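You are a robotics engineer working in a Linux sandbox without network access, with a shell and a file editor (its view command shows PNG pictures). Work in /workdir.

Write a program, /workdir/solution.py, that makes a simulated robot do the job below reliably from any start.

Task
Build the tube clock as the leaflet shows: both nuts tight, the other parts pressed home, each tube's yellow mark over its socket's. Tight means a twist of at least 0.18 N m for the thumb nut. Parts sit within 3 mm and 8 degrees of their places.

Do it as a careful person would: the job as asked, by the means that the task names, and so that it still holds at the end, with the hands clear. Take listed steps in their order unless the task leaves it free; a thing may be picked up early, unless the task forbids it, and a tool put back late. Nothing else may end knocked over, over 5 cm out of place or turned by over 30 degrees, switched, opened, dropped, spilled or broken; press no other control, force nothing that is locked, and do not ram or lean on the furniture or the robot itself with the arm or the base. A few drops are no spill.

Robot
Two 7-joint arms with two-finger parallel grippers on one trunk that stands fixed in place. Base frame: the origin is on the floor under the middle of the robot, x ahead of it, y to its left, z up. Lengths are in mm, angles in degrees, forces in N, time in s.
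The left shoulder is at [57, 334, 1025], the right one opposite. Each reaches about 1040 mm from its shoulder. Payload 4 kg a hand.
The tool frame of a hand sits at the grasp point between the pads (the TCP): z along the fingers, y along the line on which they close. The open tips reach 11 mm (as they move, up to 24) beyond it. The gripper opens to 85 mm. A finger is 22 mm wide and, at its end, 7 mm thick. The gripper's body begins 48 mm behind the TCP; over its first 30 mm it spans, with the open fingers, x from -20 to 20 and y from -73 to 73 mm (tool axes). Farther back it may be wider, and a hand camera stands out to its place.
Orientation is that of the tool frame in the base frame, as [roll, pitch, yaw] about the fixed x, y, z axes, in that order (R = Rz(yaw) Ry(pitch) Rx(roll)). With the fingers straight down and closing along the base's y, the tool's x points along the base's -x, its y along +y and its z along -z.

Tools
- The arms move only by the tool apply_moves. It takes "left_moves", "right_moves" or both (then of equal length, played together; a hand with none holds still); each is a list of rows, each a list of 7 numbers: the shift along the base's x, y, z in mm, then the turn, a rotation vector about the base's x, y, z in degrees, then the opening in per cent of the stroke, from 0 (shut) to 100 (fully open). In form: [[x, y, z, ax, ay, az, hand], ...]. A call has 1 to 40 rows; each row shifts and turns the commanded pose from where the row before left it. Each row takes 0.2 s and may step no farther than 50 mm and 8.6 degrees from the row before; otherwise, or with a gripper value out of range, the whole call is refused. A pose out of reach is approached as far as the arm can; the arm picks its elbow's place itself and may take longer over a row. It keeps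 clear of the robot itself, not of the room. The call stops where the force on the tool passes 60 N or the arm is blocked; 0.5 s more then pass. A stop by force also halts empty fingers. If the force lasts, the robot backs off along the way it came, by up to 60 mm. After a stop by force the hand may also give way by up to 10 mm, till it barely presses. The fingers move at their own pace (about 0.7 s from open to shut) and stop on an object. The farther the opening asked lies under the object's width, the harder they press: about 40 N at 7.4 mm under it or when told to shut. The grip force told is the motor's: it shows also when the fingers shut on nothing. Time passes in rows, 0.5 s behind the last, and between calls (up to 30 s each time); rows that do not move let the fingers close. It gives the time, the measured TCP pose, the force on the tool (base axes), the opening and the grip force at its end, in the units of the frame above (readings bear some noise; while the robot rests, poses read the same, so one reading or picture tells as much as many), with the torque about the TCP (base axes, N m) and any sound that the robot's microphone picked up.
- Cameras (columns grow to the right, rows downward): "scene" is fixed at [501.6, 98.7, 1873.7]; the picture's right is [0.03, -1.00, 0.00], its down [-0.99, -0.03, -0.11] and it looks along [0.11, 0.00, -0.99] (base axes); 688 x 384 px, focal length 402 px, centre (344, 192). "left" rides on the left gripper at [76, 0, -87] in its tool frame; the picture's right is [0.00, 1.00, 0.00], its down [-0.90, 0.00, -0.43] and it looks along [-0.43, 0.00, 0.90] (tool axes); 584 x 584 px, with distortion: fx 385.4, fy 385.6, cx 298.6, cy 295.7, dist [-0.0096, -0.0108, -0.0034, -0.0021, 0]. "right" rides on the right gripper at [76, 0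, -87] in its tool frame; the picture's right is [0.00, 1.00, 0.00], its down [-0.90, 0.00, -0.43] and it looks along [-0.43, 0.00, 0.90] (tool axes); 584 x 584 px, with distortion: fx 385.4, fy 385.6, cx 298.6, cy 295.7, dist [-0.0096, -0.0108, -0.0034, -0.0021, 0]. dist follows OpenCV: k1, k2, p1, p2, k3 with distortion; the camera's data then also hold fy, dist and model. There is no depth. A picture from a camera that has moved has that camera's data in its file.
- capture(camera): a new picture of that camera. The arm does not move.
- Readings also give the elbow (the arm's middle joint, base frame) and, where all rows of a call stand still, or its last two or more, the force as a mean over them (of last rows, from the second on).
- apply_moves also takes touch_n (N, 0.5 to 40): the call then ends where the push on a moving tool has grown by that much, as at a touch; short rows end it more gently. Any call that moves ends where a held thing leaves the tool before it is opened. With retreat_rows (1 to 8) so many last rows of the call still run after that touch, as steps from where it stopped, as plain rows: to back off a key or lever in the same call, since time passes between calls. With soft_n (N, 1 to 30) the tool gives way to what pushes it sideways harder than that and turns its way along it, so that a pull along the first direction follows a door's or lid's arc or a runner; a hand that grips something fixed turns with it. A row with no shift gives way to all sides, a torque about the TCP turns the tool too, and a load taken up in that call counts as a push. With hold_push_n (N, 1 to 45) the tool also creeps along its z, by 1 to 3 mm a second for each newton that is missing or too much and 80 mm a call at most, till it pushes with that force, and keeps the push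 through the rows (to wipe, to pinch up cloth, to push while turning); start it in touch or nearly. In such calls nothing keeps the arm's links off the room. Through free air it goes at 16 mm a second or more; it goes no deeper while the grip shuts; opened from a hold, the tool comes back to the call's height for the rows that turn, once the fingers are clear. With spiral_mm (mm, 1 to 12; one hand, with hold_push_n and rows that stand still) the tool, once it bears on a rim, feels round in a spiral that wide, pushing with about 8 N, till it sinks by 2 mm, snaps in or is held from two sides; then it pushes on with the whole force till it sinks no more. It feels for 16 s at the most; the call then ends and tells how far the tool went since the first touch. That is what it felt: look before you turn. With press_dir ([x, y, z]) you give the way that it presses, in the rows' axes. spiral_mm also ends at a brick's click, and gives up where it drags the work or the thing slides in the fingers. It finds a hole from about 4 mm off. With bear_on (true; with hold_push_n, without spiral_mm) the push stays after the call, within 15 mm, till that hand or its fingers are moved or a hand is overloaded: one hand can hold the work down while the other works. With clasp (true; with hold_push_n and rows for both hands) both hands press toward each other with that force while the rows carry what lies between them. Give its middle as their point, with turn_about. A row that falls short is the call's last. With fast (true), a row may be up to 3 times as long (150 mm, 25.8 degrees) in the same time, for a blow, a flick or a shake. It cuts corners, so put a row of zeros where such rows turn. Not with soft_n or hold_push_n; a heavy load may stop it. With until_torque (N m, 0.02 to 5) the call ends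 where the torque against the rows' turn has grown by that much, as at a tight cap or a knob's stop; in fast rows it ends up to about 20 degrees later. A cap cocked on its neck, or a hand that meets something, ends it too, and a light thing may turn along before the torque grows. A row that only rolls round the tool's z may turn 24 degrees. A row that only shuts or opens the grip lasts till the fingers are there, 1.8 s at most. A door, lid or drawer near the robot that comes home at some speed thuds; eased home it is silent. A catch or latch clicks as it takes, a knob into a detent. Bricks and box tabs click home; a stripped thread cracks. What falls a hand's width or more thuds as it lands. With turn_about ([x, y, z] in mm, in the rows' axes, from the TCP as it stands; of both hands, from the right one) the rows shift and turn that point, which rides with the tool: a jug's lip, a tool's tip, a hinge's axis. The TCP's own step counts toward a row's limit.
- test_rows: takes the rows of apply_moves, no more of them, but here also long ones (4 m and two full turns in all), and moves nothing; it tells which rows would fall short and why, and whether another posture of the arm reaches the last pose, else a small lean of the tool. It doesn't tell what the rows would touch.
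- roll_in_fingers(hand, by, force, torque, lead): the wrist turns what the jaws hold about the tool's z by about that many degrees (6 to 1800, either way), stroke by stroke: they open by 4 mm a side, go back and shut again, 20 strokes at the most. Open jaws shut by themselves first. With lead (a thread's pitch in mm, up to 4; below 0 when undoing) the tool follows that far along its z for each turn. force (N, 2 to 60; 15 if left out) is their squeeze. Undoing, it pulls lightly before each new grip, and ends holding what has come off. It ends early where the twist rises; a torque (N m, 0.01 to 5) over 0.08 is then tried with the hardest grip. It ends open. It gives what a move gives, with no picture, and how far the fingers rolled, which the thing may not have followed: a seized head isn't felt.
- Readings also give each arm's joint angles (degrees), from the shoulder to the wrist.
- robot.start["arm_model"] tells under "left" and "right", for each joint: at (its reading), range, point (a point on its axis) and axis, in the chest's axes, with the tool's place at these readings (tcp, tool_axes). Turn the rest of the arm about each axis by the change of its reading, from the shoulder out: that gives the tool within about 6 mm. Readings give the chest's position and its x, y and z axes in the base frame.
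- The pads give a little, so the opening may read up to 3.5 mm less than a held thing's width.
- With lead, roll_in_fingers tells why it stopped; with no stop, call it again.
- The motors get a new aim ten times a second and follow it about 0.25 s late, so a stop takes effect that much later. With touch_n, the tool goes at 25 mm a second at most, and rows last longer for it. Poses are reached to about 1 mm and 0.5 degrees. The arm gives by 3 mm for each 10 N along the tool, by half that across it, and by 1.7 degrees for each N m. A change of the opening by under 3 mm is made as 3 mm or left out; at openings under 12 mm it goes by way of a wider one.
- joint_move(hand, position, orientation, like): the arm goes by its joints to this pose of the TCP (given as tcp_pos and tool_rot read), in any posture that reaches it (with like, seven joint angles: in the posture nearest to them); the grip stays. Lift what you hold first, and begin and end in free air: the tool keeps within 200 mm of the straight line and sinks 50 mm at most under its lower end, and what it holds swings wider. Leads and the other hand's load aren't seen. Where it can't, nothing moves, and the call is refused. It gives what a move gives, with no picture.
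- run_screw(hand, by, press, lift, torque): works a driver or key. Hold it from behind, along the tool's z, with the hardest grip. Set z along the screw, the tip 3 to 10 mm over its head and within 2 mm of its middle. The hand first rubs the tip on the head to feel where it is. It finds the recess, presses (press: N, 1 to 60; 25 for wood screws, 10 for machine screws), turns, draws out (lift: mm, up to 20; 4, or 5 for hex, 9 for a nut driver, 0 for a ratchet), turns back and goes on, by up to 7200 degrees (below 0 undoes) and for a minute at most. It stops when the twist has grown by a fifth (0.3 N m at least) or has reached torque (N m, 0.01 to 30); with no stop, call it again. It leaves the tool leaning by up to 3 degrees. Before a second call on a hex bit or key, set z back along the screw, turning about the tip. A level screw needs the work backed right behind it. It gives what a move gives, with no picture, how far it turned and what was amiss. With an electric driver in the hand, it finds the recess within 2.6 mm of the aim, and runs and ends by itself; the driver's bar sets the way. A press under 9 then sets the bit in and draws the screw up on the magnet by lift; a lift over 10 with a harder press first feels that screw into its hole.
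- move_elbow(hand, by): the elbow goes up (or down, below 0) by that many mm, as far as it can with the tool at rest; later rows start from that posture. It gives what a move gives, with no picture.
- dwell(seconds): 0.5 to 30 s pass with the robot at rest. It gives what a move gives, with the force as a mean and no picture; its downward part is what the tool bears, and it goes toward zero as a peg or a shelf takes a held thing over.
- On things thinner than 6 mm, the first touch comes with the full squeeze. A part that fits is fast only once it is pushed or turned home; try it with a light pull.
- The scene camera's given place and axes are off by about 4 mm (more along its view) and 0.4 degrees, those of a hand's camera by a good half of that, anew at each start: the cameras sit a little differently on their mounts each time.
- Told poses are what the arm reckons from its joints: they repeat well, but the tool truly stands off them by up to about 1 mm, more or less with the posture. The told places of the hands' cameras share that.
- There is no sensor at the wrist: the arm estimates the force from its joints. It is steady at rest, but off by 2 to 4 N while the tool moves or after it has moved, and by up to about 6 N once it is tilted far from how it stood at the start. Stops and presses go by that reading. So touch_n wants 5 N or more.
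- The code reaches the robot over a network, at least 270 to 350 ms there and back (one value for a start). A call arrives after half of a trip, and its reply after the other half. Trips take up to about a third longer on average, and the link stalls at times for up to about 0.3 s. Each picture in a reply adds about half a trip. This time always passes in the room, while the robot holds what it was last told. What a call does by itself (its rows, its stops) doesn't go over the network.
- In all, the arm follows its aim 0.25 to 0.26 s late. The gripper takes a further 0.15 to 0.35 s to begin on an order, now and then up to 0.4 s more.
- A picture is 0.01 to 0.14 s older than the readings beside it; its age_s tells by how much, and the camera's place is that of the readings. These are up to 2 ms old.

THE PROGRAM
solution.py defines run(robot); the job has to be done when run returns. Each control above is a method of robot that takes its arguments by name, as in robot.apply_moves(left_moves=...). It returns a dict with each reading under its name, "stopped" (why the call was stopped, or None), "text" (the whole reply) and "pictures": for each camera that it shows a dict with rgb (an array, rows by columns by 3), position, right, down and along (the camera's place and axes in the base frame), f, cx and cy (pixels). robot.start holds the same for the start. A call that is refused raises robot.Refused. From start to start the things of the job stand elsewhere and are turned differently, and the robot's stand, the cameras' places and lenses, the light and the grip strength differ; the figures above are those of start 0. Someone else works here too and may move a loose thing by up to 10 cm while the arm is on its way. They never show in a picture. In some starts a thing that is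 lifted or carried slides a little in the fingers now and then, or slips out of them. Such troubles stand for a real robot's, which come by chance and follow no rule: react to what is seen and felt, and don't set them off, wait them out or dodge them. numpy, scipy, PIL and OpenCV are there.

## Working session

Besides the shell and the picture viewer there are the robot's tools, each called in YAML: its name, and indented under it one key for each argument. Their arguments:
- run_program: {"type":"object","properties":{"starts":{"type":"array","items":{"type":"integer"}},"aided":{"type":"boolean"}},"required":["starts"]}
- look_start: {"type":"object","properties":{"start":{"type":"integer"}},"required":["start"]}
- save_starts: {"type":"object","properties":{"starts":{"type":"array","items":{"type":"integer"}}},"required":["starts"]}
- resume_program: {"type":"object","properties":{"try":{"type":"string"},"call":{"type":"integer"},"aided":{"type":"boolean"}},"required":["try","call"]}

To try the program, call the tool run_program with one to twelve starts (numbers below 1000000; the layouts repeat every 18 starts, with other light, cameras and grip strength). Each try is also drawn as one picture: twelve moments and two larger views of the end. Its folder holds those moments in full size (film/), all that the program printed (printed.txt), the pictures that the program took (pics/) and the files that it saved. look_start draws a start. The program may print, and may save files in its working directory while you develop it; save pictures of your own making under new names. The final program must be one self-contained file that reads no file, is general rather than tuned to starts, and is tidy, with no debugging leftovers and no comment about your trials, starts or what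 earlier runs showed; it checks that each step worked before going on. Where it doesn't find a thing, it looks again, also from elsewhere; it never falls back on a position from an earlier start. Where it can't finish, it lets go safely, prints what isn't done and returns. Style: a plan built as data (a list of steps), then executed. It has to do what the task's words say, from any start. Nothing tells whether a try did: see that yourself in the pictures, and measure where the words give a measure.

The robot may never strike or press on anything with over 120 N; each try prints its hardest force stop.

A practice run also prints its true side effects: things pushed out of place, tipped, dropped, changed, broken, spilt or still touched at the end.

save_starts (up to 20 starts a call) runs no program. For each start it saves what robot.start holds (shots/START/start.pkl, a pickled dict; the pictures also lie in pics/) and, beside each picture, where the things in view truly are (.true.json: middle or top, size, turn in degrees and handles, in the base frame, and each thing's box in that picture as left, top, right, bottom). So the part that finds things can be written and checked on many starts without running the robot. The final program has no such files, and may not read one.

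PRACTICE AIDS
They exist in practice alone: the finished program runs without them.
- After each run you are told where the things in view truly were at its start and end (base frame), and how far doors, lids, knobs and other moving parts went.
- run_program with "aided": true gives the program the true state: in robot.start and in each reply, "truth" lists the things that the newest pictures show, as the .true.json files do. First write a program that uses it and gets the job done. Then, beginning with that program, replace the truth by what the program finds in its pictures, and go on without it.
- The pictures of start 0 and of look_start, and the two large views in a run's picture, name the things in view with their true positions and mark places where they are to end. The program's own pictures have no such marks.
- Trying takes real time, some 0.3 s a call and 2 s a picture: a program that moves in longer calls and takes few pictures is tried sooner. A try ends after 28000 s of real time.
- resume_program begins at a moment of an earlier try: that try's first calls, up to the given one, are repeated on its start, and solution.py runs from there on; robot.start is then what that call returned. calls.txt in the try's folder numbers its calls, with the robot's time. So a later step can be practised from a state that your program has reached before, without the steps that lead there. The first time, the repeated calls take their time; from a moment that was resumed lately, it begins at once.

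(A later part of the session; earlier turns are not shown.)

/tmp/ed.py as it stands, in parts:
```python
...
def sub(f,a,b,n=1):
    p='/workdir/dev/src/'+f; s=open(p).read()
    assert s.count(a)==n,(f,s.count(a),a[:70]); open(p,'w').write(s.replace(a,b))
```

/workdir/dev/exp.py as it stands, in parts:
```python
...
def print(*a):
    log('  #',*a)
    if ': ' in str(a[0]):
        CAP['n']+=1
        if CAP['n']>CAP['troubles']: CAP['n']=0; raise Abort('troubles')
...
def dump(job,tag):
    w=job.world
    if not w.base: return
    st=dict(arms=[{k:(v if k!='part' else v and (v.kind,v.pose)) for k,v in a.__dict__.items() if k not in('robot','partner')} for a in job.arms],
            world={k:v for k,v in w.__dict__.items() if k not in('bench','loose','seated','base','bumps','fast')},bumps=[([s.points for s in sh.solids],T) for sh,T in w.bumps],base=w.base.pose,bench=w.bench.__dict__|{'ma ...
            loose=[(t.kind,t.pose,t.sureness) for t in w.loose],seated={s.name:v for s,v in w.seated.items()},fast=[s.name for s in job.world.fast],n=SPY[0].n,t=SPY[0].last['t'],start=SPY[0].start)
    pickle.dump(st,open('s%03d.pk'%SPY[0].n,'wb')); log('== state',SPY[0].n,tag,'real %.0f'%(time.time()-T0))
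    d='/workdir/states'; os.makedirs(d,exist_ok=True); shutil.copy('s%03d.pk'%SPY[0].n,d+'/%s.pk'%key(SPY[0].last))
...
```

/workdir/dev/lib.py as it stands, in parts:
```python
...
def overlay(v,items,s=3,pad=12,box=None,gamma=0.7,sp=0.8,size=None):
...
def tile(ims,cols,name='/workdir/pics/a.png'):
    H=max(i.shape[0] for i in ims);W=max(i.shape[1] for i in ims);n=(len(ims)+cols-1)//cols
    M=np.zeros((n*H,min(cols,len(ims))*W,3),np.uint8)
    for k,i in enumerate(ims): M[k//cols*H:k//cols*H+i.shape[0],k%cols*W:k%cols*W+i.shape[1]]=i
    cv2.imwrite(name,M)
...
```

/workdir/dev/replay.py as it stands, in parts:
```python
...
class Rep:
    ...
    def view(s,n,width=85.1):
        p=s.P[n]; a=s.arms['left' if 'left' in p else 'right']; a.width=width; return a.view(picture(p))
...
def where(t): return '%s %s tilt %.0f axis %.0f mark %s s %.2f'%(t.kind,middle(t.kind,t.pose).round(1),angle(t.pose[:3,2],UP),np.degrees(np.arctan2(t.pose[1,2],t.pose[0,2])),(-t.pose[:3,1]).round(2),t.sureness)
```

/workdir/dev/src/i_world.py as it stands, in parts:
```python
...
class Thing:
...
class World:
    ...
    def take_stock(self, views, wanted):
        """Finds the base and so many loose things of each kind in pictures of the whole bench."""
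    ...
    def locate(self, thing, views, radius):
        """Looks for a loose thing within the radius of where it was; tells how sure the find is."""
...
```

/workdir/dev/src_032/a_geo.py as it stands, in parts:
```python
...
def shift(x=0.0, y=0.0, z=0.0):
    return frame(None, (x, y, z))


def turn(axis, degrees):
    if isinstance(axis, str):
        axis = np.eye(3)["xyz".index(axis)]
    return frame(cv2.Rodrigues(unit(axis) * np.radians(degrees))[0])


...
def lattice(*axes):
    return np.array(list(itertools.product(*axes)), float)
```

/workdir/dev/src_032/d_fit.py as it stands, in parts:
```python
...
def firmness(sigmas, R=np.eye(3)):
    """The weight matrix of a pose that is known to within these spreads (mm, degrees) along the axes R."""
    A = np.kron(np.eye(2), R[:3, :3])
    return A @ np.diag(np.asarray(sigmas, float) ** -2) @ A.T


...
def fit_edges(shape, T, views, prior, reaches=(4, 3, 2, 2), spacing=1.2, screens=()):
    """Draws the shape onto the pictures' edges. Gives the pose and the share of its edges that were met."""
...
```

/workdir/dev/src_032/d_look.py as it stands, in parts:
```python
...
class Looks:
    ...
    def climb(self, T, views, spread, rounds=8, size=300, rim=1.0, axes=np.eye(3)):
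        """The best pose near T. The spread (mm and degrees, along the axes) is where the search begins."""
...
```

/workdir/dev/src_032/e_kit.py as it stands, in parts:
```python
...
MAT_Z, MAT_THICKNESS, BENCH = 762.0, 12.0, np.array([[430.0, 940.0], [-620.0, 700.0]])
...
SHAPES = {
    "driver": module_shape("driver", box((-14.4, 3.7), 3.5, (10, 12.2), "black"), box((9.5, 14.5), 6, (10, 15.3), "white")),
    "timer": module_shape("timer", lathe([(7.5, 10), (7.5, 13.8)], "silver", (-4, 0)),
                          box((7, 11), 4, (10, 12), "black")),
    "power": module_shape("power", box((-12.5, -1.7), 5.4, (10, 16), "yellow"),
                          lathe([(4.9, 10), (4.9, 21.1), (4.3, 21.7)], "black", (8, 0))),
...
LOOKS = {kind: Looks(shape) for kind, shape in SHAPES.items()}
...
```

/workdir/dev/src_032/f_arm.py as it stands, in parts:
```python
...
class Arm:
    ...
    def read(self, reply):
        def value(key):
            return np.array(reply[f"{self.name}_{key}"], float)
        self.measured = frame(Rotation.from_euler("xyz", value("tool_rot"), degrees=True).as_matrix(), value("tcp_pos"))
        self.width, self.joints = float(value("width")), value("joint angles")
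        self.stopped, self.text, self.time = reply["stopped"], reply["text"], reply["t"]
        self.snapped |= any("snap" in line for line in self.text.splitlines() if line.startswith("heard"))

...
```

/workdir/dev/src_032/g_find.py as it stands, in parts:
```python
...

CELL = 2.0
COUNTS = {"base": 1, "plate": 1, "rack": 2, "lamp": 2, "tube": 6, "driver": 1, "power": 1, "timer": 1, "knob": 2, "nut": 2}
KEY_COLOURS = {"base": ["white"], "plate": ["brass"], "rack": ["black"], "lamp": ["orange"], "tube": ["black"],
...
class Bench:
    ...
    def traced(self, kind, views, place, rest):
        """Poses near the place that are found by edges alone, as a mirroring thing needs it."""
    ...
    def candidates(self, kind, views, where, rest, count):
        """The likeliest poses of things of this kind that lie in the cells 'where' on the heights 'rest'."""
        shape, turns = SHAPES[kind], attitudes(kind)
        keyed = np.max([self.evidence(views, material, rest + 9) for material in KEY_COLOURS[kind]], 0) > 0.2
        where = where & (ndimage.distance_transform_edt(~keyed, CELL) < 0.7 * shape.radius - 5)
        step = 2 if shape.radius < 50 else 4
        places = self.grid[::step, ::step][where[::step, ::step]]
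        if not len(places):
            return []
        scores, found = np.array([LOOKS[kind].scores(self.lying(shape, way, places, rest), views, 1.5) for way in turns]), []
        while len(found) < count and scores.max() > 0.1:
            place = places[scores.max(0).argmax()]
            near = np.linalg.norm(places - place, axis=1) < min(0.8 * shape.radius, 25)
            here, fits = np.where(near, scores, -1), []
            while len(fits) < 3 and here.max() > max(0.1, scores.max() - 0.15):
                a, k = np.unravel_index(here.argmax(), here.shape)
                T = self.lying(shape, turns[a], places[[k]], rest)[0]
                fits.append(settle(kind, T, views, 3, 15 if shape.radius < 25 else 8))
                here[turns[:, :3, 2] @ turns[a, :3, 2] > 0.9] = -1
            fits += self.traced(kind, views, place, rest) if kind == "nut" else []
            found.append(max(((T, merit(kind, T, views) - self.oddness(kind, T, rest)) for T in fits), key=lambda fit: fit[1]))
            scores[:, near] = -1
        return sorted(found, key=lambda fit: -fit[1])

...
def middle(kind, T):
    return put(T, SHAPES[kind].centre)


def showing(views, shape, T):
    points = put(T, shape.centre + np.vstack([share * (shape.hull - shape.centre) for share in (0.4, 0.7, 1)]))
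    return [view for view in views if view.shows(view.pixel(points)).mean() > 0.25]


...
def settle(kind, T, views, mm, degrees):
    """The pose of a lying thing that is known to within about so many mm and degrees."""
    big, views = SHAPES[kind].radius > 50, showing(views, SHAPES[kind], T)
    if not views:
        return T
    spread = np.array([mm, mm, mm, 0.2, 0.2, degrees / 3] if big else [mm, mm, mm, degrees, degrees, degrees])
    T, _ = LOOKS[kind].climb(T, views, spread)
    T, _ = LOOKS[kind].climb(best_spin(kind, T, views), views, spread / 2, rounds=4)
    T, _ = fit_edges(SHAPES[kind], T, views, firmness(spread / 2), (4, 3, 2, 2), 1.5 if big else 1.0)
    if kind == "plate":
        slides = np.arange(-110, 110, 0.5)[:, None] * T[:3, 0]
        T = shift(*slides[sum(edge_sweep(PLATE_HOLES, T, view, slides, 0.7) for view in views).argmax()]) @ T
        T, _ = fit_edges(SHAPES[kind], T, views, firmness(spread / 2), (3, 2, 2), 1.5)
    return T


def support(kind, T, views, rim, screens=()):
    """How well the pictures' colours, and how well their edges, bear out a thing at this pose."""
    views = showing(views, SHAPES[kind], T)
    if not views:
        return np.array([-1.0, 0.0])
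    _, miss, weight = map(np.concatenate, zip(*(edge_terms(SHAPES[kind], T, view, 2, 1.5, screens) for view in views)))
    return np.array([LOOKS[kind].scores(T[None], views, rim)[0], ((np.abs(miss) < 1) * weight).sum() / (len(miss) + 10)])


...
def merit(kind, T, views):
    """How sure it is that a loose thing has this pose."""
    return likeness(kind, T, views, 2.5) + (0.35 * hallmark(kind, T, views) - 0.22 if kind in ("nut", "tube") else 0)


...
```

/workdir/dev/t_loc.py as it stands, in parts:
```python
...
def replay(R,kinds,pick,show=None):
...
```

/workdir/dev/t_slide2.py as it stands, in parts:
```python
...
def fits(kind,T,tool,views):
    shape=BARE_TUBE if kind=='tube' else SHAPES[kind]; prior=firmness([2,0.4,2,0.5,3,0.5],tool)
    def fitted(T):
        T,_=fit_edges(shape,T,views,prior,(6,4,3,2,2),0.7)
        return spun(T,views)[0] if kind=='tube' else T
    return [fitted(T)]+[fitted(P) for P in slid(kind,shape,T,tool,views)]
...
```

View /workdir/pics/a.png

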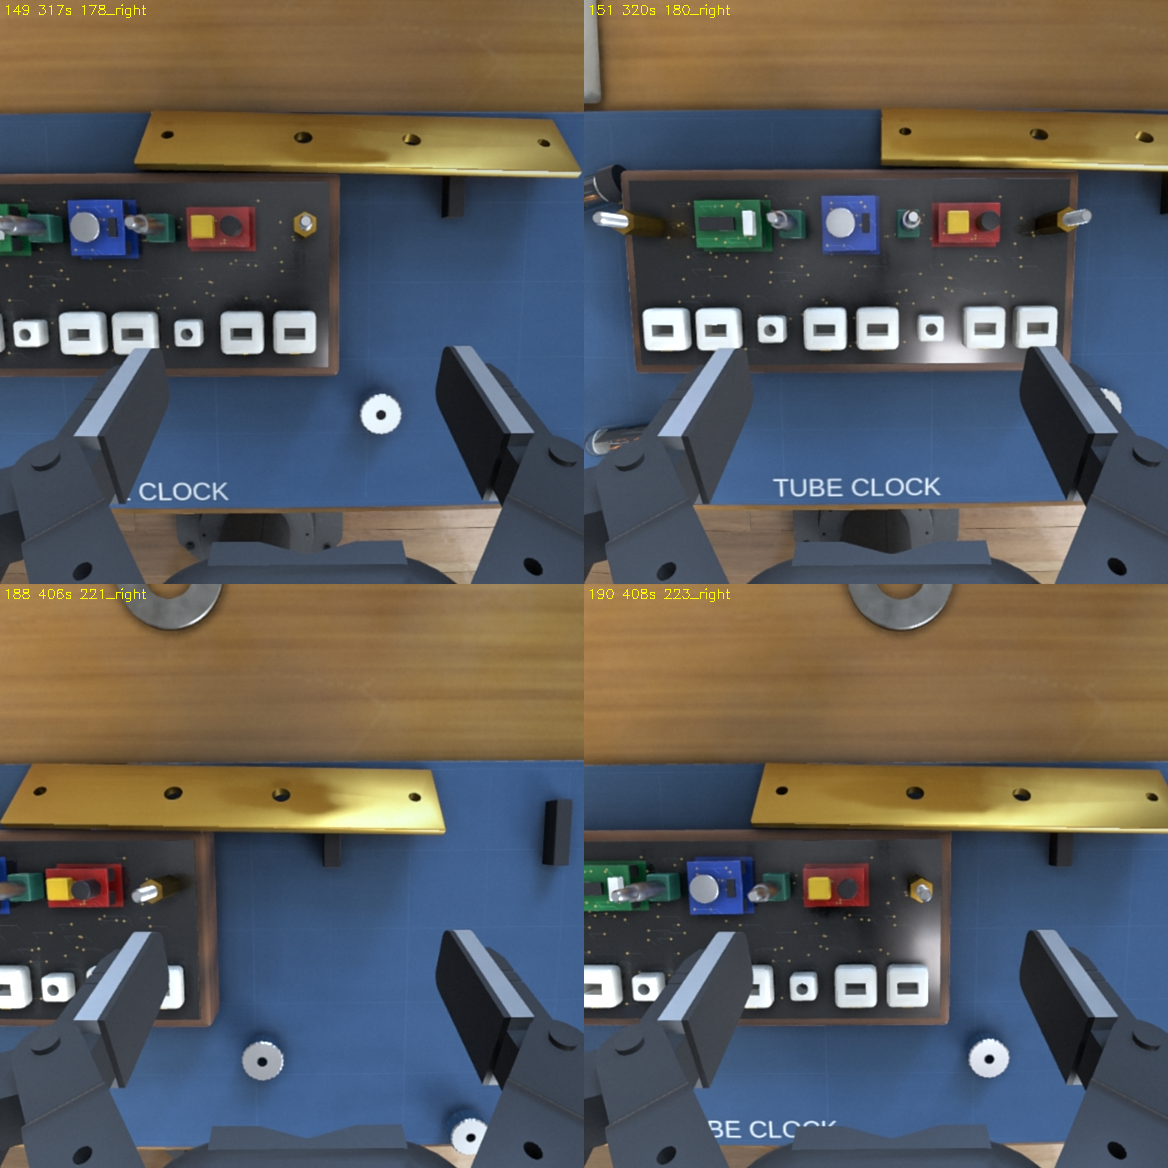

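```bash
cd /workdir; cp -r dev/src dev/src_034; sed -n 75,150p dev/src/d_look.py; sed -n 45,94p dev/src/b_shapes.py; cat dev/lib.py | head -40; cat dev/exp.py
```

```text
# ---------------------------------------------------------------- matching shapes by their colours

class Looks:
    """What a shape looks like from all sides: points with the material seen there, and a rim of ground."""

    INSIDE, RIM = 72, 32

    def __init__(self, shape):
        self.shape = shape
        self.points = np.ones((11 ** 3, 4, self.INSIDE + self.RIM), np.float32)
        self.materials = np.full((11 ** 3, self.INSIDE + self.RIM), -1, np.int32)

    def draw(self, key):
        shape, random = self.shape, np.random.default_rng(key)
        axes = axes_zy(np.array(np.unravel_index(key, (11, 11, 11))) - 5, (0.37, 0.53, 0.76))
        cell, flat = 0.6 + shape.radius / 90, shape.corners @ axes
        u, v = np.meshgrid(*(np.arange(flat[:, k].min() - 4 - cell, flat[:, k].max() + 4 + cell, cell) for k in (0, 1)))
        origins = np.c_[u.ravel(), v.ravel(), np.full(u.size, 500.0)] @ axes.T
        order, material = np.full(u.size, np.inf), np.full(u.size, -1)
        for solid in shape.solids:
            near = np.flatnonzero(np.hypot(*((origins - solid.centre) @ axes[:, :2]).T) < solid.radius)
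            depth = solid.entry(origins[near], -axes[None, :, 2]) + {"smoke": 1e3, "clear": 2e3}.get(solid.colour, 0)
            first = depth < order[near]
            order[near[first]] = depth[first]
            material[near[first]] = -1 if solid.colour == "clear" else NAMES.index(solid.colour)
        away = ndimage.distance_transform_edt(np.isinf(order).reshape(u.shape), cell)
        nearest = ndimage.distance_transform_edt((material < 0).reshape(u.shape), return_indices=True)[1]
        nearest = np.ravel_multi_index(nearest, u.shape).ravel()
        inside = np.flatnonzero(material >= 0)
        inside = inside[np.lexsort((random.random(len(inside)), material[inside]))]
        share = np.cumsum(np.bincount(material[inside])[material[inside]] ** -0.5)
        inside = inside[np.searchsorted(share, (np.arange(self.INSIDE) + 0.5) / self.INSIDE * share[-1])]
        rim = random.choice(np.flatnonzero(np.abs(away - 1.5 - cell) < 0.9 + cell / 2), self.RIM)
        chosen = np.r_[inside, rim]
        self.points[key, :3] = (origins[chosen] - order[nearest[chosen], None] % 1e3 * axes[:, 2]).T
        self.materials[key] = np.r_[material[inside], material[nearest[rim]] + len(NAMES)]

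    def scores(self, poses, views, rim=1.0):
        """How well the pictures' colours bear out the shape at each of the poses (-1 to 1); rim weighs the rim."""
        total, count = np.zeros(len(poses)), np.zeros(len(poses))
        weights = np.r_[np.ones(self.INSIDE), np.full(self.RIM, rim)].astype(np.float32)
        middles = poses[:, :3, :3] @ self.shape.centre + poses[:, :3, 3]
        for view in views:
            margin = -self.shape.radius * view.K[0, 0] / np.linalg.norm(middles - view.eye, axis=1)
            uv = view.pixel(middles)
            shown = np.flatnonzero(((uv > margin[:, None]) & (uv < view.size - margin[:, None])).all(1))
            for some in (shown[k:k + 600] for k in range(0, len(shown), 600)):
                sight = unit(np.einsum("nji,nj->ni", poses[some, :3, :3], view.eye - middles[some]))
                keys = (np.rint(sight * 5).astype(int) + 5) @ (121, 11, 1)
                for key in np.unique(keys[self.materials[keys, 0] < 0]):
                    self.draw(key)
                lens = (view.K @ inv(view.T)[:3] @ poses[some]).astype(np.float32)
                q = lens @ self.points[keys]
                u, v = (np.clip(q[:, k] / np.maximum(q[:, 2], 1) + 0.5, 0, view.size[k] - 1).astype(np.int32) for k in (0, 1))
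                bins = view.bins.take(v * view.size[0] + u)
                total[some] += (EVIDENCE.take(self.materials[keys] * EVIDENCE.shape[1] + bins) * (bins >= 0)) @ weights
                count[some] += (bins >= 0) @ weights
        return total / np.maximum(count + 25, weights.sum())

    def climb(self, T, views, spread, rounds=8, size=300, rim=1.0, axes=np.eye(3)):
        """The best pose near T. The spread (mm and degrees, along the axes) is where the search begins."""
        random, best = np.random.default_rng(1), np.zeros(6)
        mean, width = np.zeros(6), np.array(spread, float)
        middle = put(T, self.shape.centre)
        for _ in range(rounds):
            steps = np.vstack([best, mean, mean + width * random.normal(size=(size, 6))])
            poses = np.tile(np.eye(4), (len(steps), 1, 1))
            poses[:, :3, :3] = Rotation.from_rotvec(steps[:, 3:] @ axes[:3, :3].T, degrees=True).as_matrix() @ T[:3, :3]
            poses[:, :3, 3] = middle + steps[:, :3] @ axes[:3, :3].T - poses[:, :3, :3] @ self.shape.centre
            scores = self.scores(poses, views, rim)
            order = np.argsort(0.003 * ((steps / spread) ** 2).sum(1) - scores)
            best, top = steps[order[0]], steps[order[:size // 12]]
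            mean, width = top.mean(0), 0.75 * top.std(0) + 0.25 * width
        return poses[order[0]], float(scores[order[0]])
    a = np.radians(phase) + np.arange(sides) * 2 * np.pi / sides
    rings = [np.c_[at[0] + r * np.cos(a), at[1] + r * np.sin(a), np.full(sides, z)] for r, z in profile]
    return Solid(np.vstack(rings), colour, edges)


class Shape:
    """A rigid thing made of solids, in its own frame."""

    def __init__(self, solids):
        self.solids = solids
        self.opaque = [s for s in solids if s.colour not in SEE_THROUGH]
        self.corners = np.vstack([s.points for s in solids])
        self.hull = self.corners[np.unique((lattice(*[(-1, -0.4, 0.4, 1)] * 3) @ self.corners.T).argmax(1))]
        self.centre = (self.corners.min(0) + self.corners.max(0)) / 2
        self.radius = np.linalg.norm(self.corners - self.centre, axis=1).max()
        self.edges = np.array([e for s in solids for e in s.edges]).reshape(-1, 4, 3)

    def blocks(self, points, eye):
        """Which of the points this shape hides from the eye."""
        rays = eye - points
        reach = np.linalg.norm(rays, axis=1)
        rays = rays / reach[:, None]
        origins, hidden = points + 0.15 * rays, np.zeros(len(points), bool)
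        for solid in self.opaque:
            near = np.flatnonzero(~hidden & (np.linalg.norm(np.cross(solid.centre - origins, rays), axis=1)
                                             < solid.radius))
            if len(near):
                hidden[near] = solid.entry(origins[near], rays[near]) < reach[near]
        return hidden

    def outline(self, eye, spacing):
        """Points on the solids' outlines as far as they show from the eye, and the outlines' directions."""
        a, b, n0, n1 = self.edges.transpose(1, 0, 2)
        sight = unit(eye - (a + b) / 2)
        shown = (n0 * sight).sum(1) * (n1 * sight).sum(1) < 0
        a, b = a[shown], b[shown]
        ends = np.cumsum(np.linalg.norm(b - a, axis=1))
        marks = np.arange(spacing / 2, ends[-1], spacing)
        k = np.searchsorted(ends, marks)
        along = unit(b - a)[k]
        points = b[k] - along * (ends[k] - marks)[:, None]
        seen = ~self.blocks(points + 0.03 * unit(n0 + n1)[shown][k], eye)
        return points[seen], along[seen]


def hidden(points, eye, screens):
    """Which of the points are hidden from the eye by any of these shapes at their poses."""
    blocked = [shape.blocks(put(inv(T), points), put(inv(T), eye)) for shape, T in screens]
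    return np.any([np.zeros(len(points), bool), *blocked], 0)

import glob,pickle,sys,os,json,time
for _f in sorted(glob.glob('/workdir/dev/src/*.py')): exec(compile(open(_f).read(),_f,'exec'))
np.set_printoptions(suppress=True,precision=2,linewidth=170)
SHAPES['base']=BASE; LOOKS['base']=Looks(BASE)
def loadviews(R):
    cams=pickle.load(open(R+'/cams.pk','rb')); V={}
    for n,T in cams.items():
        v=View(pickle.load(open(f'{R}/{n}.pkl','rb'))['pic'],T)
        v.free[340:,:180]=0; v.free[340:,410:]=0; v.free[530:]=0
        V[n]=v
    return V
def ortho(v,T,xr,yr,z,s=5,grid=10):
    X,Y=np.meshgrid(np.arange(xr[0],xr[1],1/s),np.arange(yr[1],yr[0],-1/s))
    im=cv2.remap(v.rgb,v.pixel(put(T,np.dstack([X,Y,X*0+z]))).astype(np.float32),None,cv2.INTER_CUBIC)[:,:,::-1].copy()
    im=(255*(im/255.)**0.7).astype(np.uint8)
    for x in range(int(np.ceil(xr[0]/grid))*grid,xr[1],grid):
        for y in range(int(np.ceil(yr[0]/grid))*grid,yr[1],grid):
            cv2.drawMarker(im,(int((x-xr[0])*s),int((yr[1]-y)*s)),(255,0,255),0,5)
        cv2.putText(im,str(x),(int((x-xr[0])*s)-8,12),0,0.4,(0,255,255))
    for y in range(int(np.ceil(yr[0]/grid))*grid,yr[1],grid): cv2.putText(im,str(y),(0,int((yr[1]-y)*s)+4),0,0.4,(0,255,255))
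    return im
def overlay(v,items,s=3,pad=12,box=None,gamma=0.7,sp=0.8,size=None):
    P=[]
    for sh,T in items:
        p,_=sh.outline(put(inv(T),v.eye),sp); P.append(v.pixel(put(T,p)))
    P=np.vstack(P)
    if box is None:
        lo=np.clip(P.min(0)-pad,0,560).astype(int); hi=np.clip(P.max(0)+pad,24,584).astype(int)
        if size: 
            c=(lo+hi)//2; h=max(hi-lo)//2; lo=c-h; hi=c+h; s=size/(2*h)
    else: lo,hi=np.array(box[:2]),np.array(box[2:])
    M=np.array([[s,0,-lo[0]*s],[0,s,-lo[1]*s]],float)
    im=cv2.warpAffine(v.rgb,M,tuple(np.rint((hi-lo)*s).astype(int)),flags=cv2.INTER_CUBIC)[:,:,::-1]
    im=(255*(im/255.)**gamma).astype(np.uint8)
    for q in (P-lo)*s: 
        x,y=int(round(q[0])),int(round(q[1]))
        if 0<=x<im.shape[1] and 0<=y<im.shape[0]: im[y,x]=(255,0,255)
    return im[::-1,::-1].copy()
def tile(ims,cols,name='/workdir/pics/a.png'):
    H=max(i.shape[0] for i in ims);W=max(i.shape[1] for i in ims);n=(len(ims)+cols-1)//cols
exec(open('/workdir/dev/lib.py').read())
import traceback,builtins,shutil
LOG=open('log.txt','a')
def log(*a): builtins.print(*a,file=LOG,flush=True)
class Abort(Exception): pass
CAP=dict(t=None,n=0,secs=2400,troubles=3)
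def print(*a):
    log('  #',*a)
    if ': ' in str(a[0]):
        CAP['n']+=1
        if CAP['n']>CAP['troubles']: CAP['n']=0; raise Abort('troubles')
def down(yaw=0,tilt=0): return downward(yaw,tilt)
class Spy:
    """logs every call"""
    def __init__(s,robot,n=0): s.robot=robot; s.start=robot.start; s.Refused=robot.Refused; s.n=n; s.truth=robot.start.get('truth'); s.last=robot.start; s.mute=False
    def __getattr__(s,name):
        def f(**k):
            if CAP['t'] and time.time()-CAP['t']>CAP['secs']: CAP['t']=None; raise Abort('time')
            s.n+=1
            try: r=getattr(s.robot,name)(**k)
            except s.Refused as e: log(s.n,name,'REFUSED',e); s.n-=1; raise
            if name=='capture':
                s.truth=r.get('truth'); h=k['camera']; s.shot=s.n
                pickle.dump({'pic':r['pictures'][h],'hand':h,'truth':s.truth,'w':s.last.get(h+'_width')},open('c%03d.pkl'%s.n,'wb')); return r
            if name=='test_rows': log(s.n,'test',r['text'][:300]); return r
            s.last=r; h=k.get('hand') or ('left' if 'left_moves' in k else 'right')
            o={a:b for a,b in k.items() if not a.endswith('_moves') and a not in('hand','like','orientation','position')}
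            log(s.n,name[:5],h[0],*(['%s=%s'%(a,np.round(b,2).tolist()) for a,b in o.items()]),r[h+'_tcp_pos'],'F',r[h+'_contact_force'],*(['M',r[h+'_torque']] if o else []),'w',r[h+'_width'],round(r[h+'_gripper_force']),'J',np.round(r[h+'_joint angles']).astype(int).tolist()[2:],'t',round(r['t']))
            for l in r['text'].split('\n'):
                if l and not l.startswith(('left_','right_','t:','chest','right joints','left joints')): log('    >',l.replace("; the commanded pose now lies on the row's line, as far along as the tool got",'').replace('the force on the tool changed by as much as was asked','TOUCH')[:260])
            return r
        return f
def save(name,v,items,**k):
    try: cv2.imwrite(name+'.png',overlay(v,items,**k))
    except Exception as e: log('nosave',e)
def wrap(cls,name):
    def deco(g):
        f=getattr(cls,name); setattr(cls,name,lambda self,*a,**k: g(f,self,*a,**k))
    return deco
SPY=[None]
def note(*a):
    with open('notes.pk','ab') as f: pickle.dump((SPY[0].shot,*a),f)
def truth_of(kind,T):
    c=middle(kind,T); ts=[t for t in SPY[0].truth or [] if kind in t['name']]
    if not ts: return ''
    t=min(ts,key=lambda t:np.linalg.norm(t['centre']-c)); return 'err %s tilt %s/%.0f'%((c-t['centre']).round(1),t['tilt'],angle(T[:3,2],UP))+(' yaw %s/%.0f'%(t.get('yaw'),heading(T)) if kind in('tube',*MODULES) else '')
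@wrap(Arm,'look')
def _(f,arm):
    v=f(arm); v.n=SPY[0].shot; return v
@wrap(Job,'see_grasp')
def _(f,job,arm,*views):
    g=arm.grasp; t=time.time(); r=f(job,arm,*views); T=views[0].tool@arm.grasp; note('grasp',arm.part.kind,g,arm.grasp,[(v.n,v.T) for v in views])
    log('  grasp',[v.n for v in views],gap(g,arm.grasp).round(1),np.round(r,2),truth_of(arm.part.kind,T),'%.0fs'%(time.time()-t))
    for v in views: save('o%03dg'%v.n,v,[(arm.part.shape,T)],size=380,pad=30)
    return r
@wrap(Job,'views_of_seat')
def _(f,job,arm,step,T,watched):
    vs=f(job,arm,step,T,watched); note('seat',step.name,T,job.world.base.pose,[(v.n,v.T) for v in vs])
    if watched: log('  watch',*([vs[1].n,gap(vs[1].tool@arm.partner.mount,vs[1].T).round(1)] if len(vs)>1 else ['LOST']))
    return vs
@wrap(Job,'post_watch')
def _(f,job,arm,step,T,tools):
    r=f(job,arm,step,T,tools); e=(arm.partner.pose@MOUNT)[:3,3]-T[:3,3]; log('  post',r,'az %.0f dip %.0f far %.0f'%(np.degrees(np.arctan2(-e[1],-e[0])),90-angle(e,UP),np.linalg.norm(e))); return r
@wrap(Job,'see_base')
def _(f,job,arm,view,*a,**k):
    g=job.world.base.pose; r=f(job,arm,view,*a,**k); B=job.world.base.pose
    log('  base',SPY[0].shot,gap(g,B)[[0,1,2,5]].round(1),np.round(r,2),B[:3,3].round(1),[t['centre'][:2] for t in SPY[0].truth or [] if 'base' in t['name']]); note('base',B); save('o%03db'%SPY[0].shot,view,[(SHAPES['base'],B)],box=(0,0,584,584),s=1.2); return r
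@wrap(World,'locate')
def _(f,w,thing,views,radius):
    g=thing.pose; t=time.time(); T,s=f(w,thing,views,radius); note('locate',thing.kind,g,T,s,radius,len(views))
    log('  locate',SPY[0].shot,thing.kind,radius,gap(g,T).round(1),round(s,2),truth_of(thing.kind,T),'%.0fs'%(time.time()-t)); save('o%03dl'%SPY[0].shot,views[-1],[(thing.shape,T)],size=380,pad=30); return T,s
@wrap(Route,'pick')
def _(f,r,*a,**k):
    t=time.time(); p=f(r,*a,**k); log('  pick',round(p.cost,1),*([p.arm.name,'tilt %.0f'%tilt(p.tool),'w',r.holds.widths[p.hold],'gape',p.gape,'flaw %.1f'%r.holds.flaws[p.hold]] if p.arm else []),'%.0fs'%(time.time()-t)); return p
@wrap(Route,'next_move')
def _(f,r,*a,**k):
    m=f(r,*a,**k); log('  move',m[0]); return m
def dump(job,tag):
    w=job.world
    if not w.base: return
    st=dict(arms=[{k:(v if k!='part' else v and (v.kind,v.pose)) for k,v in a.__dict__.items() if k not in('robot','partner')} for a in job.arms],
            world={k:v for k,v in w.__dict__.items() if k not in('bench','loose','seated','base','bumps','fast')},bumps=[([s.points for s in sh.solids],T) for sh,T in w.bumps],base=w.base.pose,bench=w.bench.__dict__|{'mat':w.bench.mat.points},
            loose=[(t.kind,t.pose,t.sureness) for t in w.loose],seated={s.name:v for s,v in w.seated.items()},fast=[s.name for s in job.world.fast],n=SPY[0].n,t=SPY[0].last['t'],start=SPY[0].start)
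    pickle.dump(st,open('s%03d.pk'%SPY[0].n,'wb')); log('== state',SPY[0].n,tag,'real %.0f'%(time.time()-T0))
    d='/workdir/states'; os.makedirs(d,exist_ok=True); shutil.copy('s%03d.pk'%SPY[0].n,d+'/%s.pk'%key(SPY[0].last))
@wrap(Job,'survey')
def _(f,job):
    f(job); dump(job,'survey'); log('  stock',*['%s%s%.2f'%(t.kind[:2],middle(t.kind,t.pose)[:2].astype(int),t.sureness) for t in job.world.loose])
def key(r): return '%.1f_%.0f_%.0f'%(r['t'],r['left_tcp_pos'][0]*10,r['right_tcp_pos'][0]*10)
def begin(robot):
    if robot.start['t']==0:
        SPY[0]=Spy(robot); pickle.dump(robot.start,open('start.pkl','wb')); return Job(SPY[0])
    me=np.array(key(robot.start).split('_'),float); f=min(glob.glob('/workdir/states/*.pk'),key=lambda f:(np.abs(np.array(os.path.basename(f)[:-3].split('_'),float)-me)@(1,.3,.3),-os.path.getmtime(f))); log('resume',f,me)
    st=pickle.load(open(f,'rb')); SPY[0]=Spy(robot,st['n']); return restore(st,SPY[0])
T0=time.time()
def drive(robot,plan=None):
    job=begin(robot); bad=[]
    for step in plan or PLAN:
        if step in job.world.fast: continue
        dump(job,step.name); CAP.update(t=time.time(),n=0)
        try: job.carry_out(step)
        except Exception as e:
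            log(traceback.format_exc()); bad.append(step.name+' '+repr(e)[:70]); CAP['t']=None
            try: job.finish()
            except Exception as e: log(traceback.format_exc()); bad.append('FINISH '+repr(e)[:70]); break
            if len(bad)>2 or not job.world.base or step.kind=='plate': break
    CAP['t']=None
    try: job.finish()
    except Exception as e: log(traceback.format_exc()); bad.append('FINISH '+repr(e)[:70])
    log('== end',bad,'real %.0f'%(time.time()-T0)); builtins.print(bad or 'ALL','real %.0f'%(time.time()-T0))
```

```bash
cd /workdir; cat > /tmp/e1.py <<'EOF'
exec(open('/tmp/ed.py').read())
sub('g_find.py','''            fits += self.traced(kind, views, place, rest) if kind == "nut" else []
''','''            fits += self.traced(kind, views, place, rest) if kind == "nut" else []
            if kind == "plate" and not found and max(merit(kind, T, views) for T in fits) < LEVEL_PLATE:
                fits += tumbled(fits[0], views)
''')
sub('g_find.py','''CELL = 2.0
''','''CELL, LEVEL_PLATE = 2.0, 0.9
''')
sub('g_find.py','''    spread = np.array([mm, mm, mm, 0.2, 0.2, degrees / 3] if big else [mm, mm, mm, degrees, degrees, degrees])
''','''    lean = 0.2 + 3 * (kind == "plate" and T[2, 2] < 0.9999)
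    spread = np.array([mm, mm, mm, lean, lean, degrees / 3] if big else [mm, mm, mm, degrees, degrees, degrees])
''')
sub('g_find.py','''def support(kind''','''def tumbled(T, views):
    """Poses near T for a plate that doesn't lie level on its supports."""
    shape, views, trials = SHAPES["plate"], showing(views, SHAPES["plate"], T), []
    for rise, pitch, roll in lattice((-8, 15, 45), (-13, -2, 2, 13), range(-60, 61, 30)) if views else ():
        pose = shift(z=rise) @ T @ turn("y", pitch) @ turn("x", roll)
        pose, _ = LOOKS["plate"].climb(pose, views, (12, 6, 8, 10, 4, 3), 6, 150, axes=T)
        pose, _ = fit_edges(shape, pose, views, firmness([6, 6, 6, 10, 4, 3], T), (10, 7, 5, 3, 2), 3.0)
        trials.append((merit("plate", pose, views), pose))
    return [settle("plate", pose, views, 3, 8) for _, pose in sorted(trials, key=lambda trial: -trial[0])[:4]]


def support(kind''')
EOF
python3 /tmp/e1.py
cat > /tmp/r86.py <<'EOF'
exec(open('/workdir/dev/replay.py').read())
r=Rep('034_start86',4); w=r.w
home=[t for t in w.loose if t.kind=='plate'][0]; print(where(home),home.pose[:3,3],w.base.pose[:3,3]); H=home.pose
w.loose=[t for t in w.loose if t.kind in('rack','tube','lamp','knob','nut')]
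def tp(t): return '%s rpy %s s %.2f'%(middle('plate',t.pose).round(1),Rotation.from_matrix(t.pose[:3,:3]).as_euler('xyz',degrees=True).round(1),t.sureness)
ims=[]; P=[]
for group,at in (([149,151],(690,-60)),([188,190],(735,-135)),([197,199],(735,-135)),([236,238],(735,-135))):
    t=Thing('plate',shift(*at,MAT_Z)@turn('z',-90)); w.loose.append(t); t0=time.time()
    vs=[r.view(n) for n in group]
    t.pose,t.sureness=w.locate(t,vs,135); print(group,tp(t),'%.1fs'%(time.time()-t0)); P.append(t.pose)
    ims+=[overlay(v,[(t.shape,t.pose)],box=(0,80,584,300),s=1.5) for v in vs]
    if group[0]==188:
        t0=time.time(); t.pose,t.sureness=w.locate(t,[r.view(192)],8); print(192,tp(t),'%.1fs'%(time.time()-t0))
    w.loose.remove(t)
tile(ims,2); pickle.dump((H,P),open('/tmp/p86.pk','wb'))
EOF
time python3 /tmp/r86.py
```

```text
plate [ 718.  -269.6  777.5] tilt 0 axis 146 mark [-1.  0. -0.] s 1.26 [ 717.96 -269.6   775.44] [663.72   0.76 763.74]
[149, 151] [ 730.8 -122.8  802.8] rpy [ 75.7  -3.4 -91.9] s 0.57 2.8s
[188, 190] [ 739.4 -138.   780.2] rpy [-38.8   0.1 -91.1] s 1.03 6.4s
192 [ 739.7 -139.4  780.5] rpy [-38.7  -0.1 -91.3] s 0.95 1.6s
[197, 199] [ 739.6 -138.1  780.2] rpy [-38.8   0.1 -91.1] s 1.02 3.1s
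[236, 238] [ 739.5 -202.   763.5] rpy [-35.7  -2.2 -91.5] s 0.47 2.0s
real	1m34.566s
user	1m35.421s
sys	0m0.509s
```

View /workdir/pics/a.png

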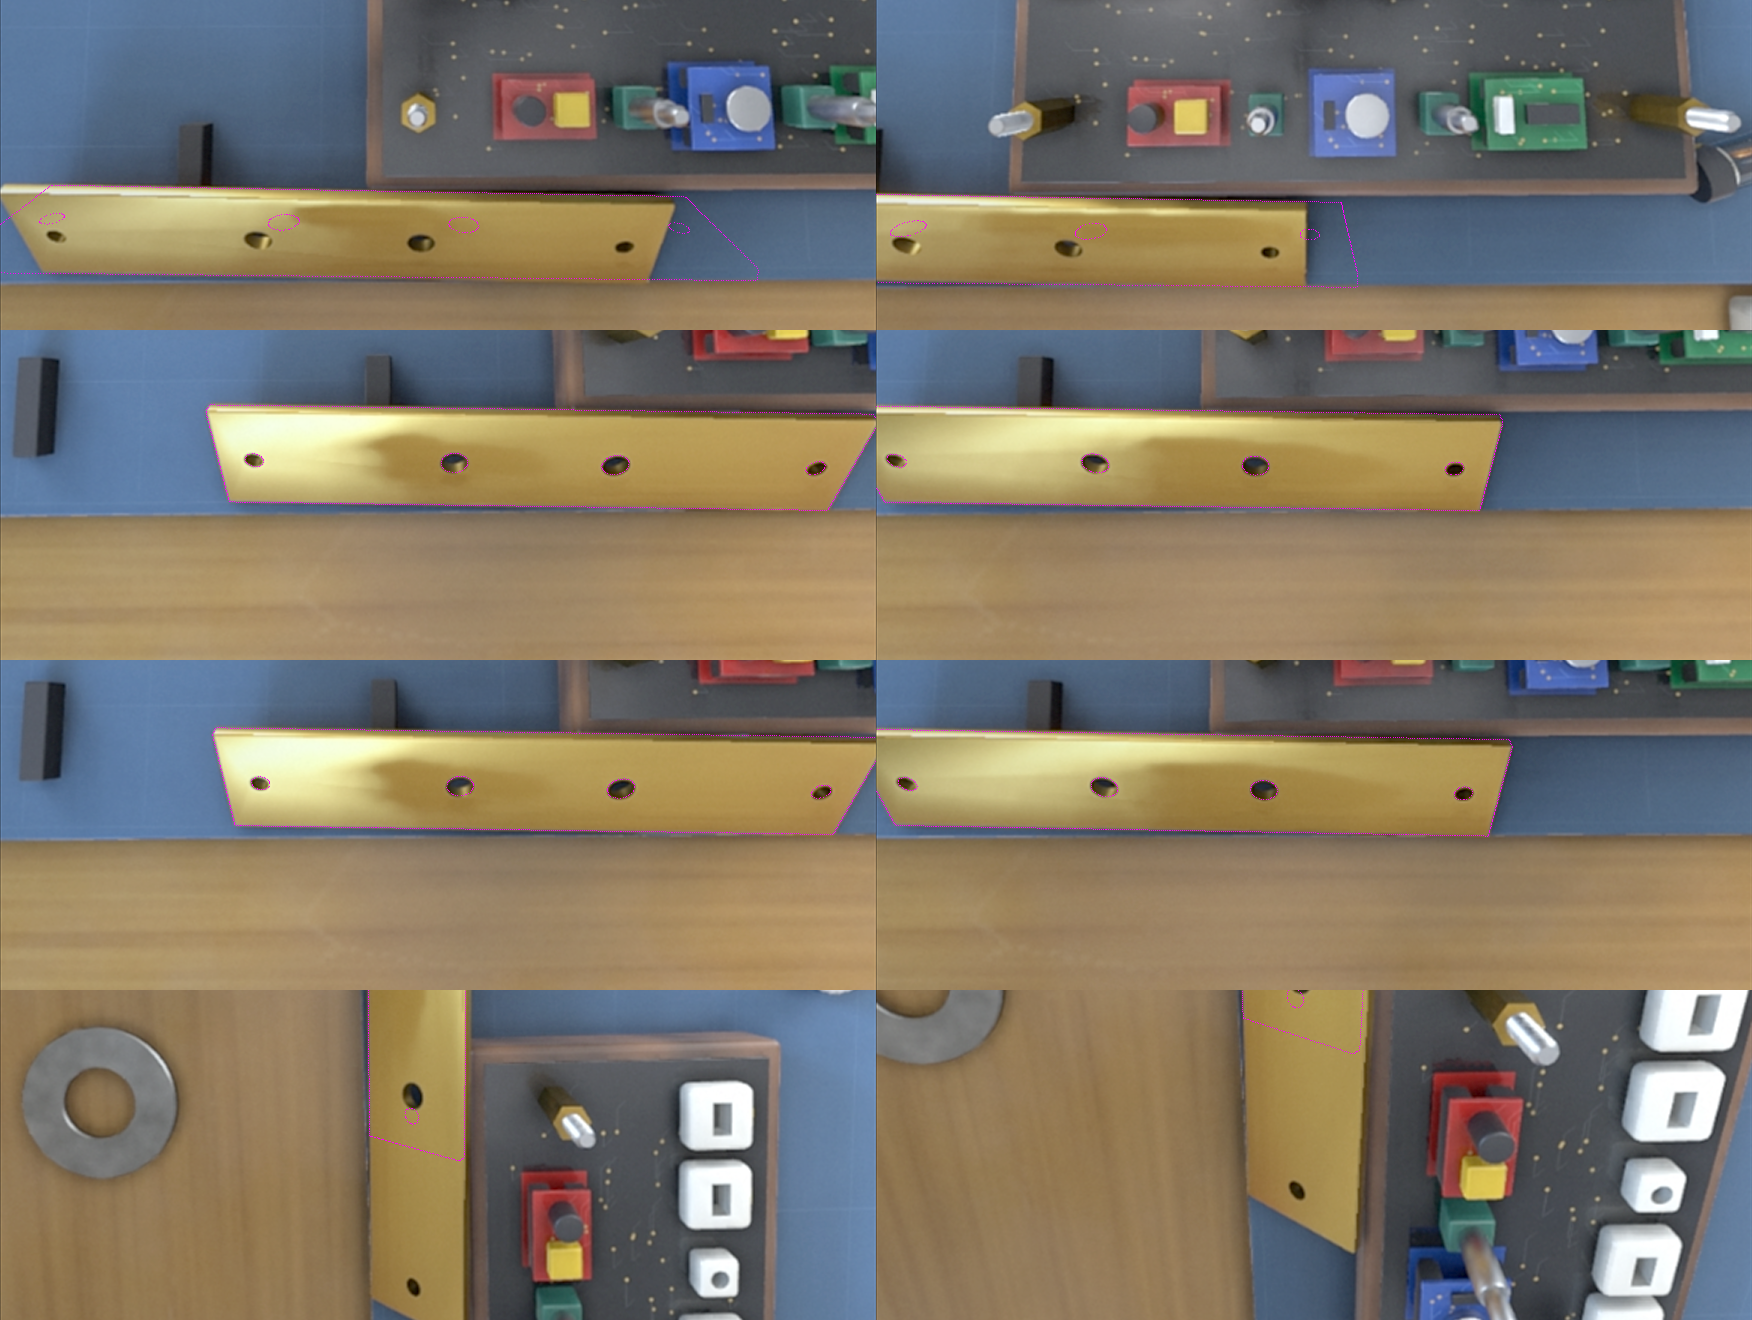

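```bash
cd /workdir; cat > /tmp/e2.py <<'EOF'
exec(open('/tmp/ed.py').read())
sub('g_find.py','''            if kind == "plate" and not found and max(merit(kind, T, views) for T in fits) < LEVEL_PLATE:
                fits += tumbled(fits[0], views)
''','''            fits += tumbled(T, views) if kind == "plate" and not found and merit(kind, fits[0], views) < LEVEL_PLATE else []
''')
sub('g_find.py','''(12, 6, 8, 10, 4, 3), 6, 150, axes=T)''','''(20, 8, 10, 12, 5, 3), 10, 250, axes=T)''')
EOF
python3 /tmp/e2.py
cat > /tmp/r86b.py <<'EOF'
exec(open('/workdir/dev/replay.py').read())
r=Rep('034_start86',4); w=r.w
w.loose=[t for t in w.loose if t.kind in('rack','tube','lamp','knob','nut')]
H,P=pickle.load(open('/tmp/p86.pk','rb')); G=P[1]
def tp(T): return '%s rpy %s'%(middle('plate',T).round(1),Rotation.from_matrix(T[:3,:3]).as_euler('xyz',degrees=True).round(1))
old=tumbled
def tumbled(T,views):
    R=old(T,views); print('  seed',tp(T),'true merit %.2f'%merit('plate',settle('plate',G,views,2,5),views))
    for x in R: print('    ',tp(x),'%.2f'%merit('plate',x,views))
    return R
for group,at in (([149,151],(690,-60)),([188,190],(735,-135)),([197,199],(735,-135)),([236,238],(735,-135)),([192],(735,-135))):
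    t=Thing('plate',shift(*at,MAT_Z)@turn('z',-90)); w.loose.append(t); t0=time.time()
    vs=[r.view(n) for n in group]
    t.pose,t.sureness=w.locate(t,vs,135); print(group,tp(t.pose),'%.2f %.1fs'%(t.sureness,time.time()-t0))
    w.loose.remove(t)
vs=[r.view(n) for n in sorted(r.P) if 154<=n<=186]; print(len(vs)); t0=time.time()
w.take_stock(vs,{'base':1,'plate':1}); print([(tp(t.pose),t.sureness) for t in w.loose],time.time()-t0)
EOF
time python3 /tmp/r86b.py
```

```text
  seed [ 734. -132.  776.] rpy [  0.   0. -96.] true merit 0.99
     [ 739.7 -138.4  780.4] rpy [-38.5   0.5 -91. ] 0.99
     [ 739.7 -138.4  780.3] rpy [-38.5   0.5 -91. ] 0.98
     [ 739.7 -138.4  780.3] rpy [-38.5   0.5 -91. ] 0.98
     [ 739.7 -138.4  780.3] rpy [-38.5   0.5 -91. ] 0.99
[149, 151] [ 739.7 -138.4  780.3] rpy [-38.5   0.5 -91. ] 0.80 3.9s
  seed [ 742. -140.  776.] rpy [  0.   0. -90.] true merit 1.07
     [ 739.4 -138.   780.2] rpy [-38.8   0.1 -91.1] 1.07
     [ 739.4 -138.   780.1] rpy [-38.8   0.1 -91.1] 1.07
     [ 739.4 -138.   780.2] rpy [-38.8   0.1 -91.1] 1.07
     [ 739.4 -138.   780.2] rpy [-38.8   0.1 -91.1] 1.07
[188, 190] [ 739.4 -138.   780.2] rpy [-38.8   0.1 -91.1] 1.03 3.7s
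  seed [ 734. -108.  776.] rpy [ 0.  0. 90.] true merit 1.06
     [ 739.6 -138.1  780.2] rpy [38.8 -0.1 88.9] 1.06
     [ 739.6 -138.1  780.2] rpy [38.8 -0.1 88.9] 1.06
     [ 739.6 -138.1  780.2] rpy [38.8 -0.1 88.9] 1.06
     [ 739.6 -138.1  780.2] rpy [38.8 -0.1 88.9] 1.06
[197, 199] [ 739.6 -138.1  780.2] rpy [-38.8   0.1 -91.1] 1.02 3.4s
  seed [ 734. -244.  776.] rpy [  0.   0. -90.] true merit 0.99
     [ 739.4 -157.7  804.2] rpy [-46.9   0.1 -91.3] 0.87
     [ 741.  -137.3  777.5] rpy [-41.3  -0.1 -91.3] 0.96
     [ 740.  -139.6  781.5] rpy [-39.2  -0.2 -91.3] 1.01
     [ 740.  -139.6  781.5] rpy [-39.3  -0.3 -91.3] 1.01
[236, 238] [ 740.  -139.6  781.5] rpy [-39.2  -0.2 -91.3] 0.87 3.1s
  seed [ 742. -140.  776.] rpy [  0.   0. -90.] true merit 0.95
     [ 740.1 -140.2  785.4] rpy [-42.2  -3.6 -91.9] 0.81
     [ 741.1 -138.4  776.6] rpy [-41.6   0.6 -91.4] 0.92
     [ 741.1 -138.4  776.6] rpy [-41.6   0.5 -91.4] 0.93
     [ 740.3 -136.6  772.4] rpy [-38.5   1.3 -92.2] 0.81
[192] [ 741.1 -138.4  776.6] rpy [-41.6   0.5 -91.4] 0.93 1.8s
16
  seed [ 734. -132.  776.] rpy [  0.   0. -90.] true merit 1.03
     [ 740.4 -138.1  779.9] rpy [-42.1  -0.6 -91.3] 1.03
     [ 740.4 -138.1  779.9] rpy [-42.2  -0.6 -91.3] 1.03
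     [ 740.4 -138.1  779.9] rpy [-42.1  -0.6 -91.3] 1.03
     [ 740.4 -138.1  779.9] rpy [-42.1  -0.6 -91.3] 1.03
[('[ 740.4 -138.1  779.9] rpy [-42.1  -0.6 -91.3]', np.float64(0.8313937413065058))] 16.961549043655396
real	0m34.951s
user	0m35.459s
sys	0m0.369s
```

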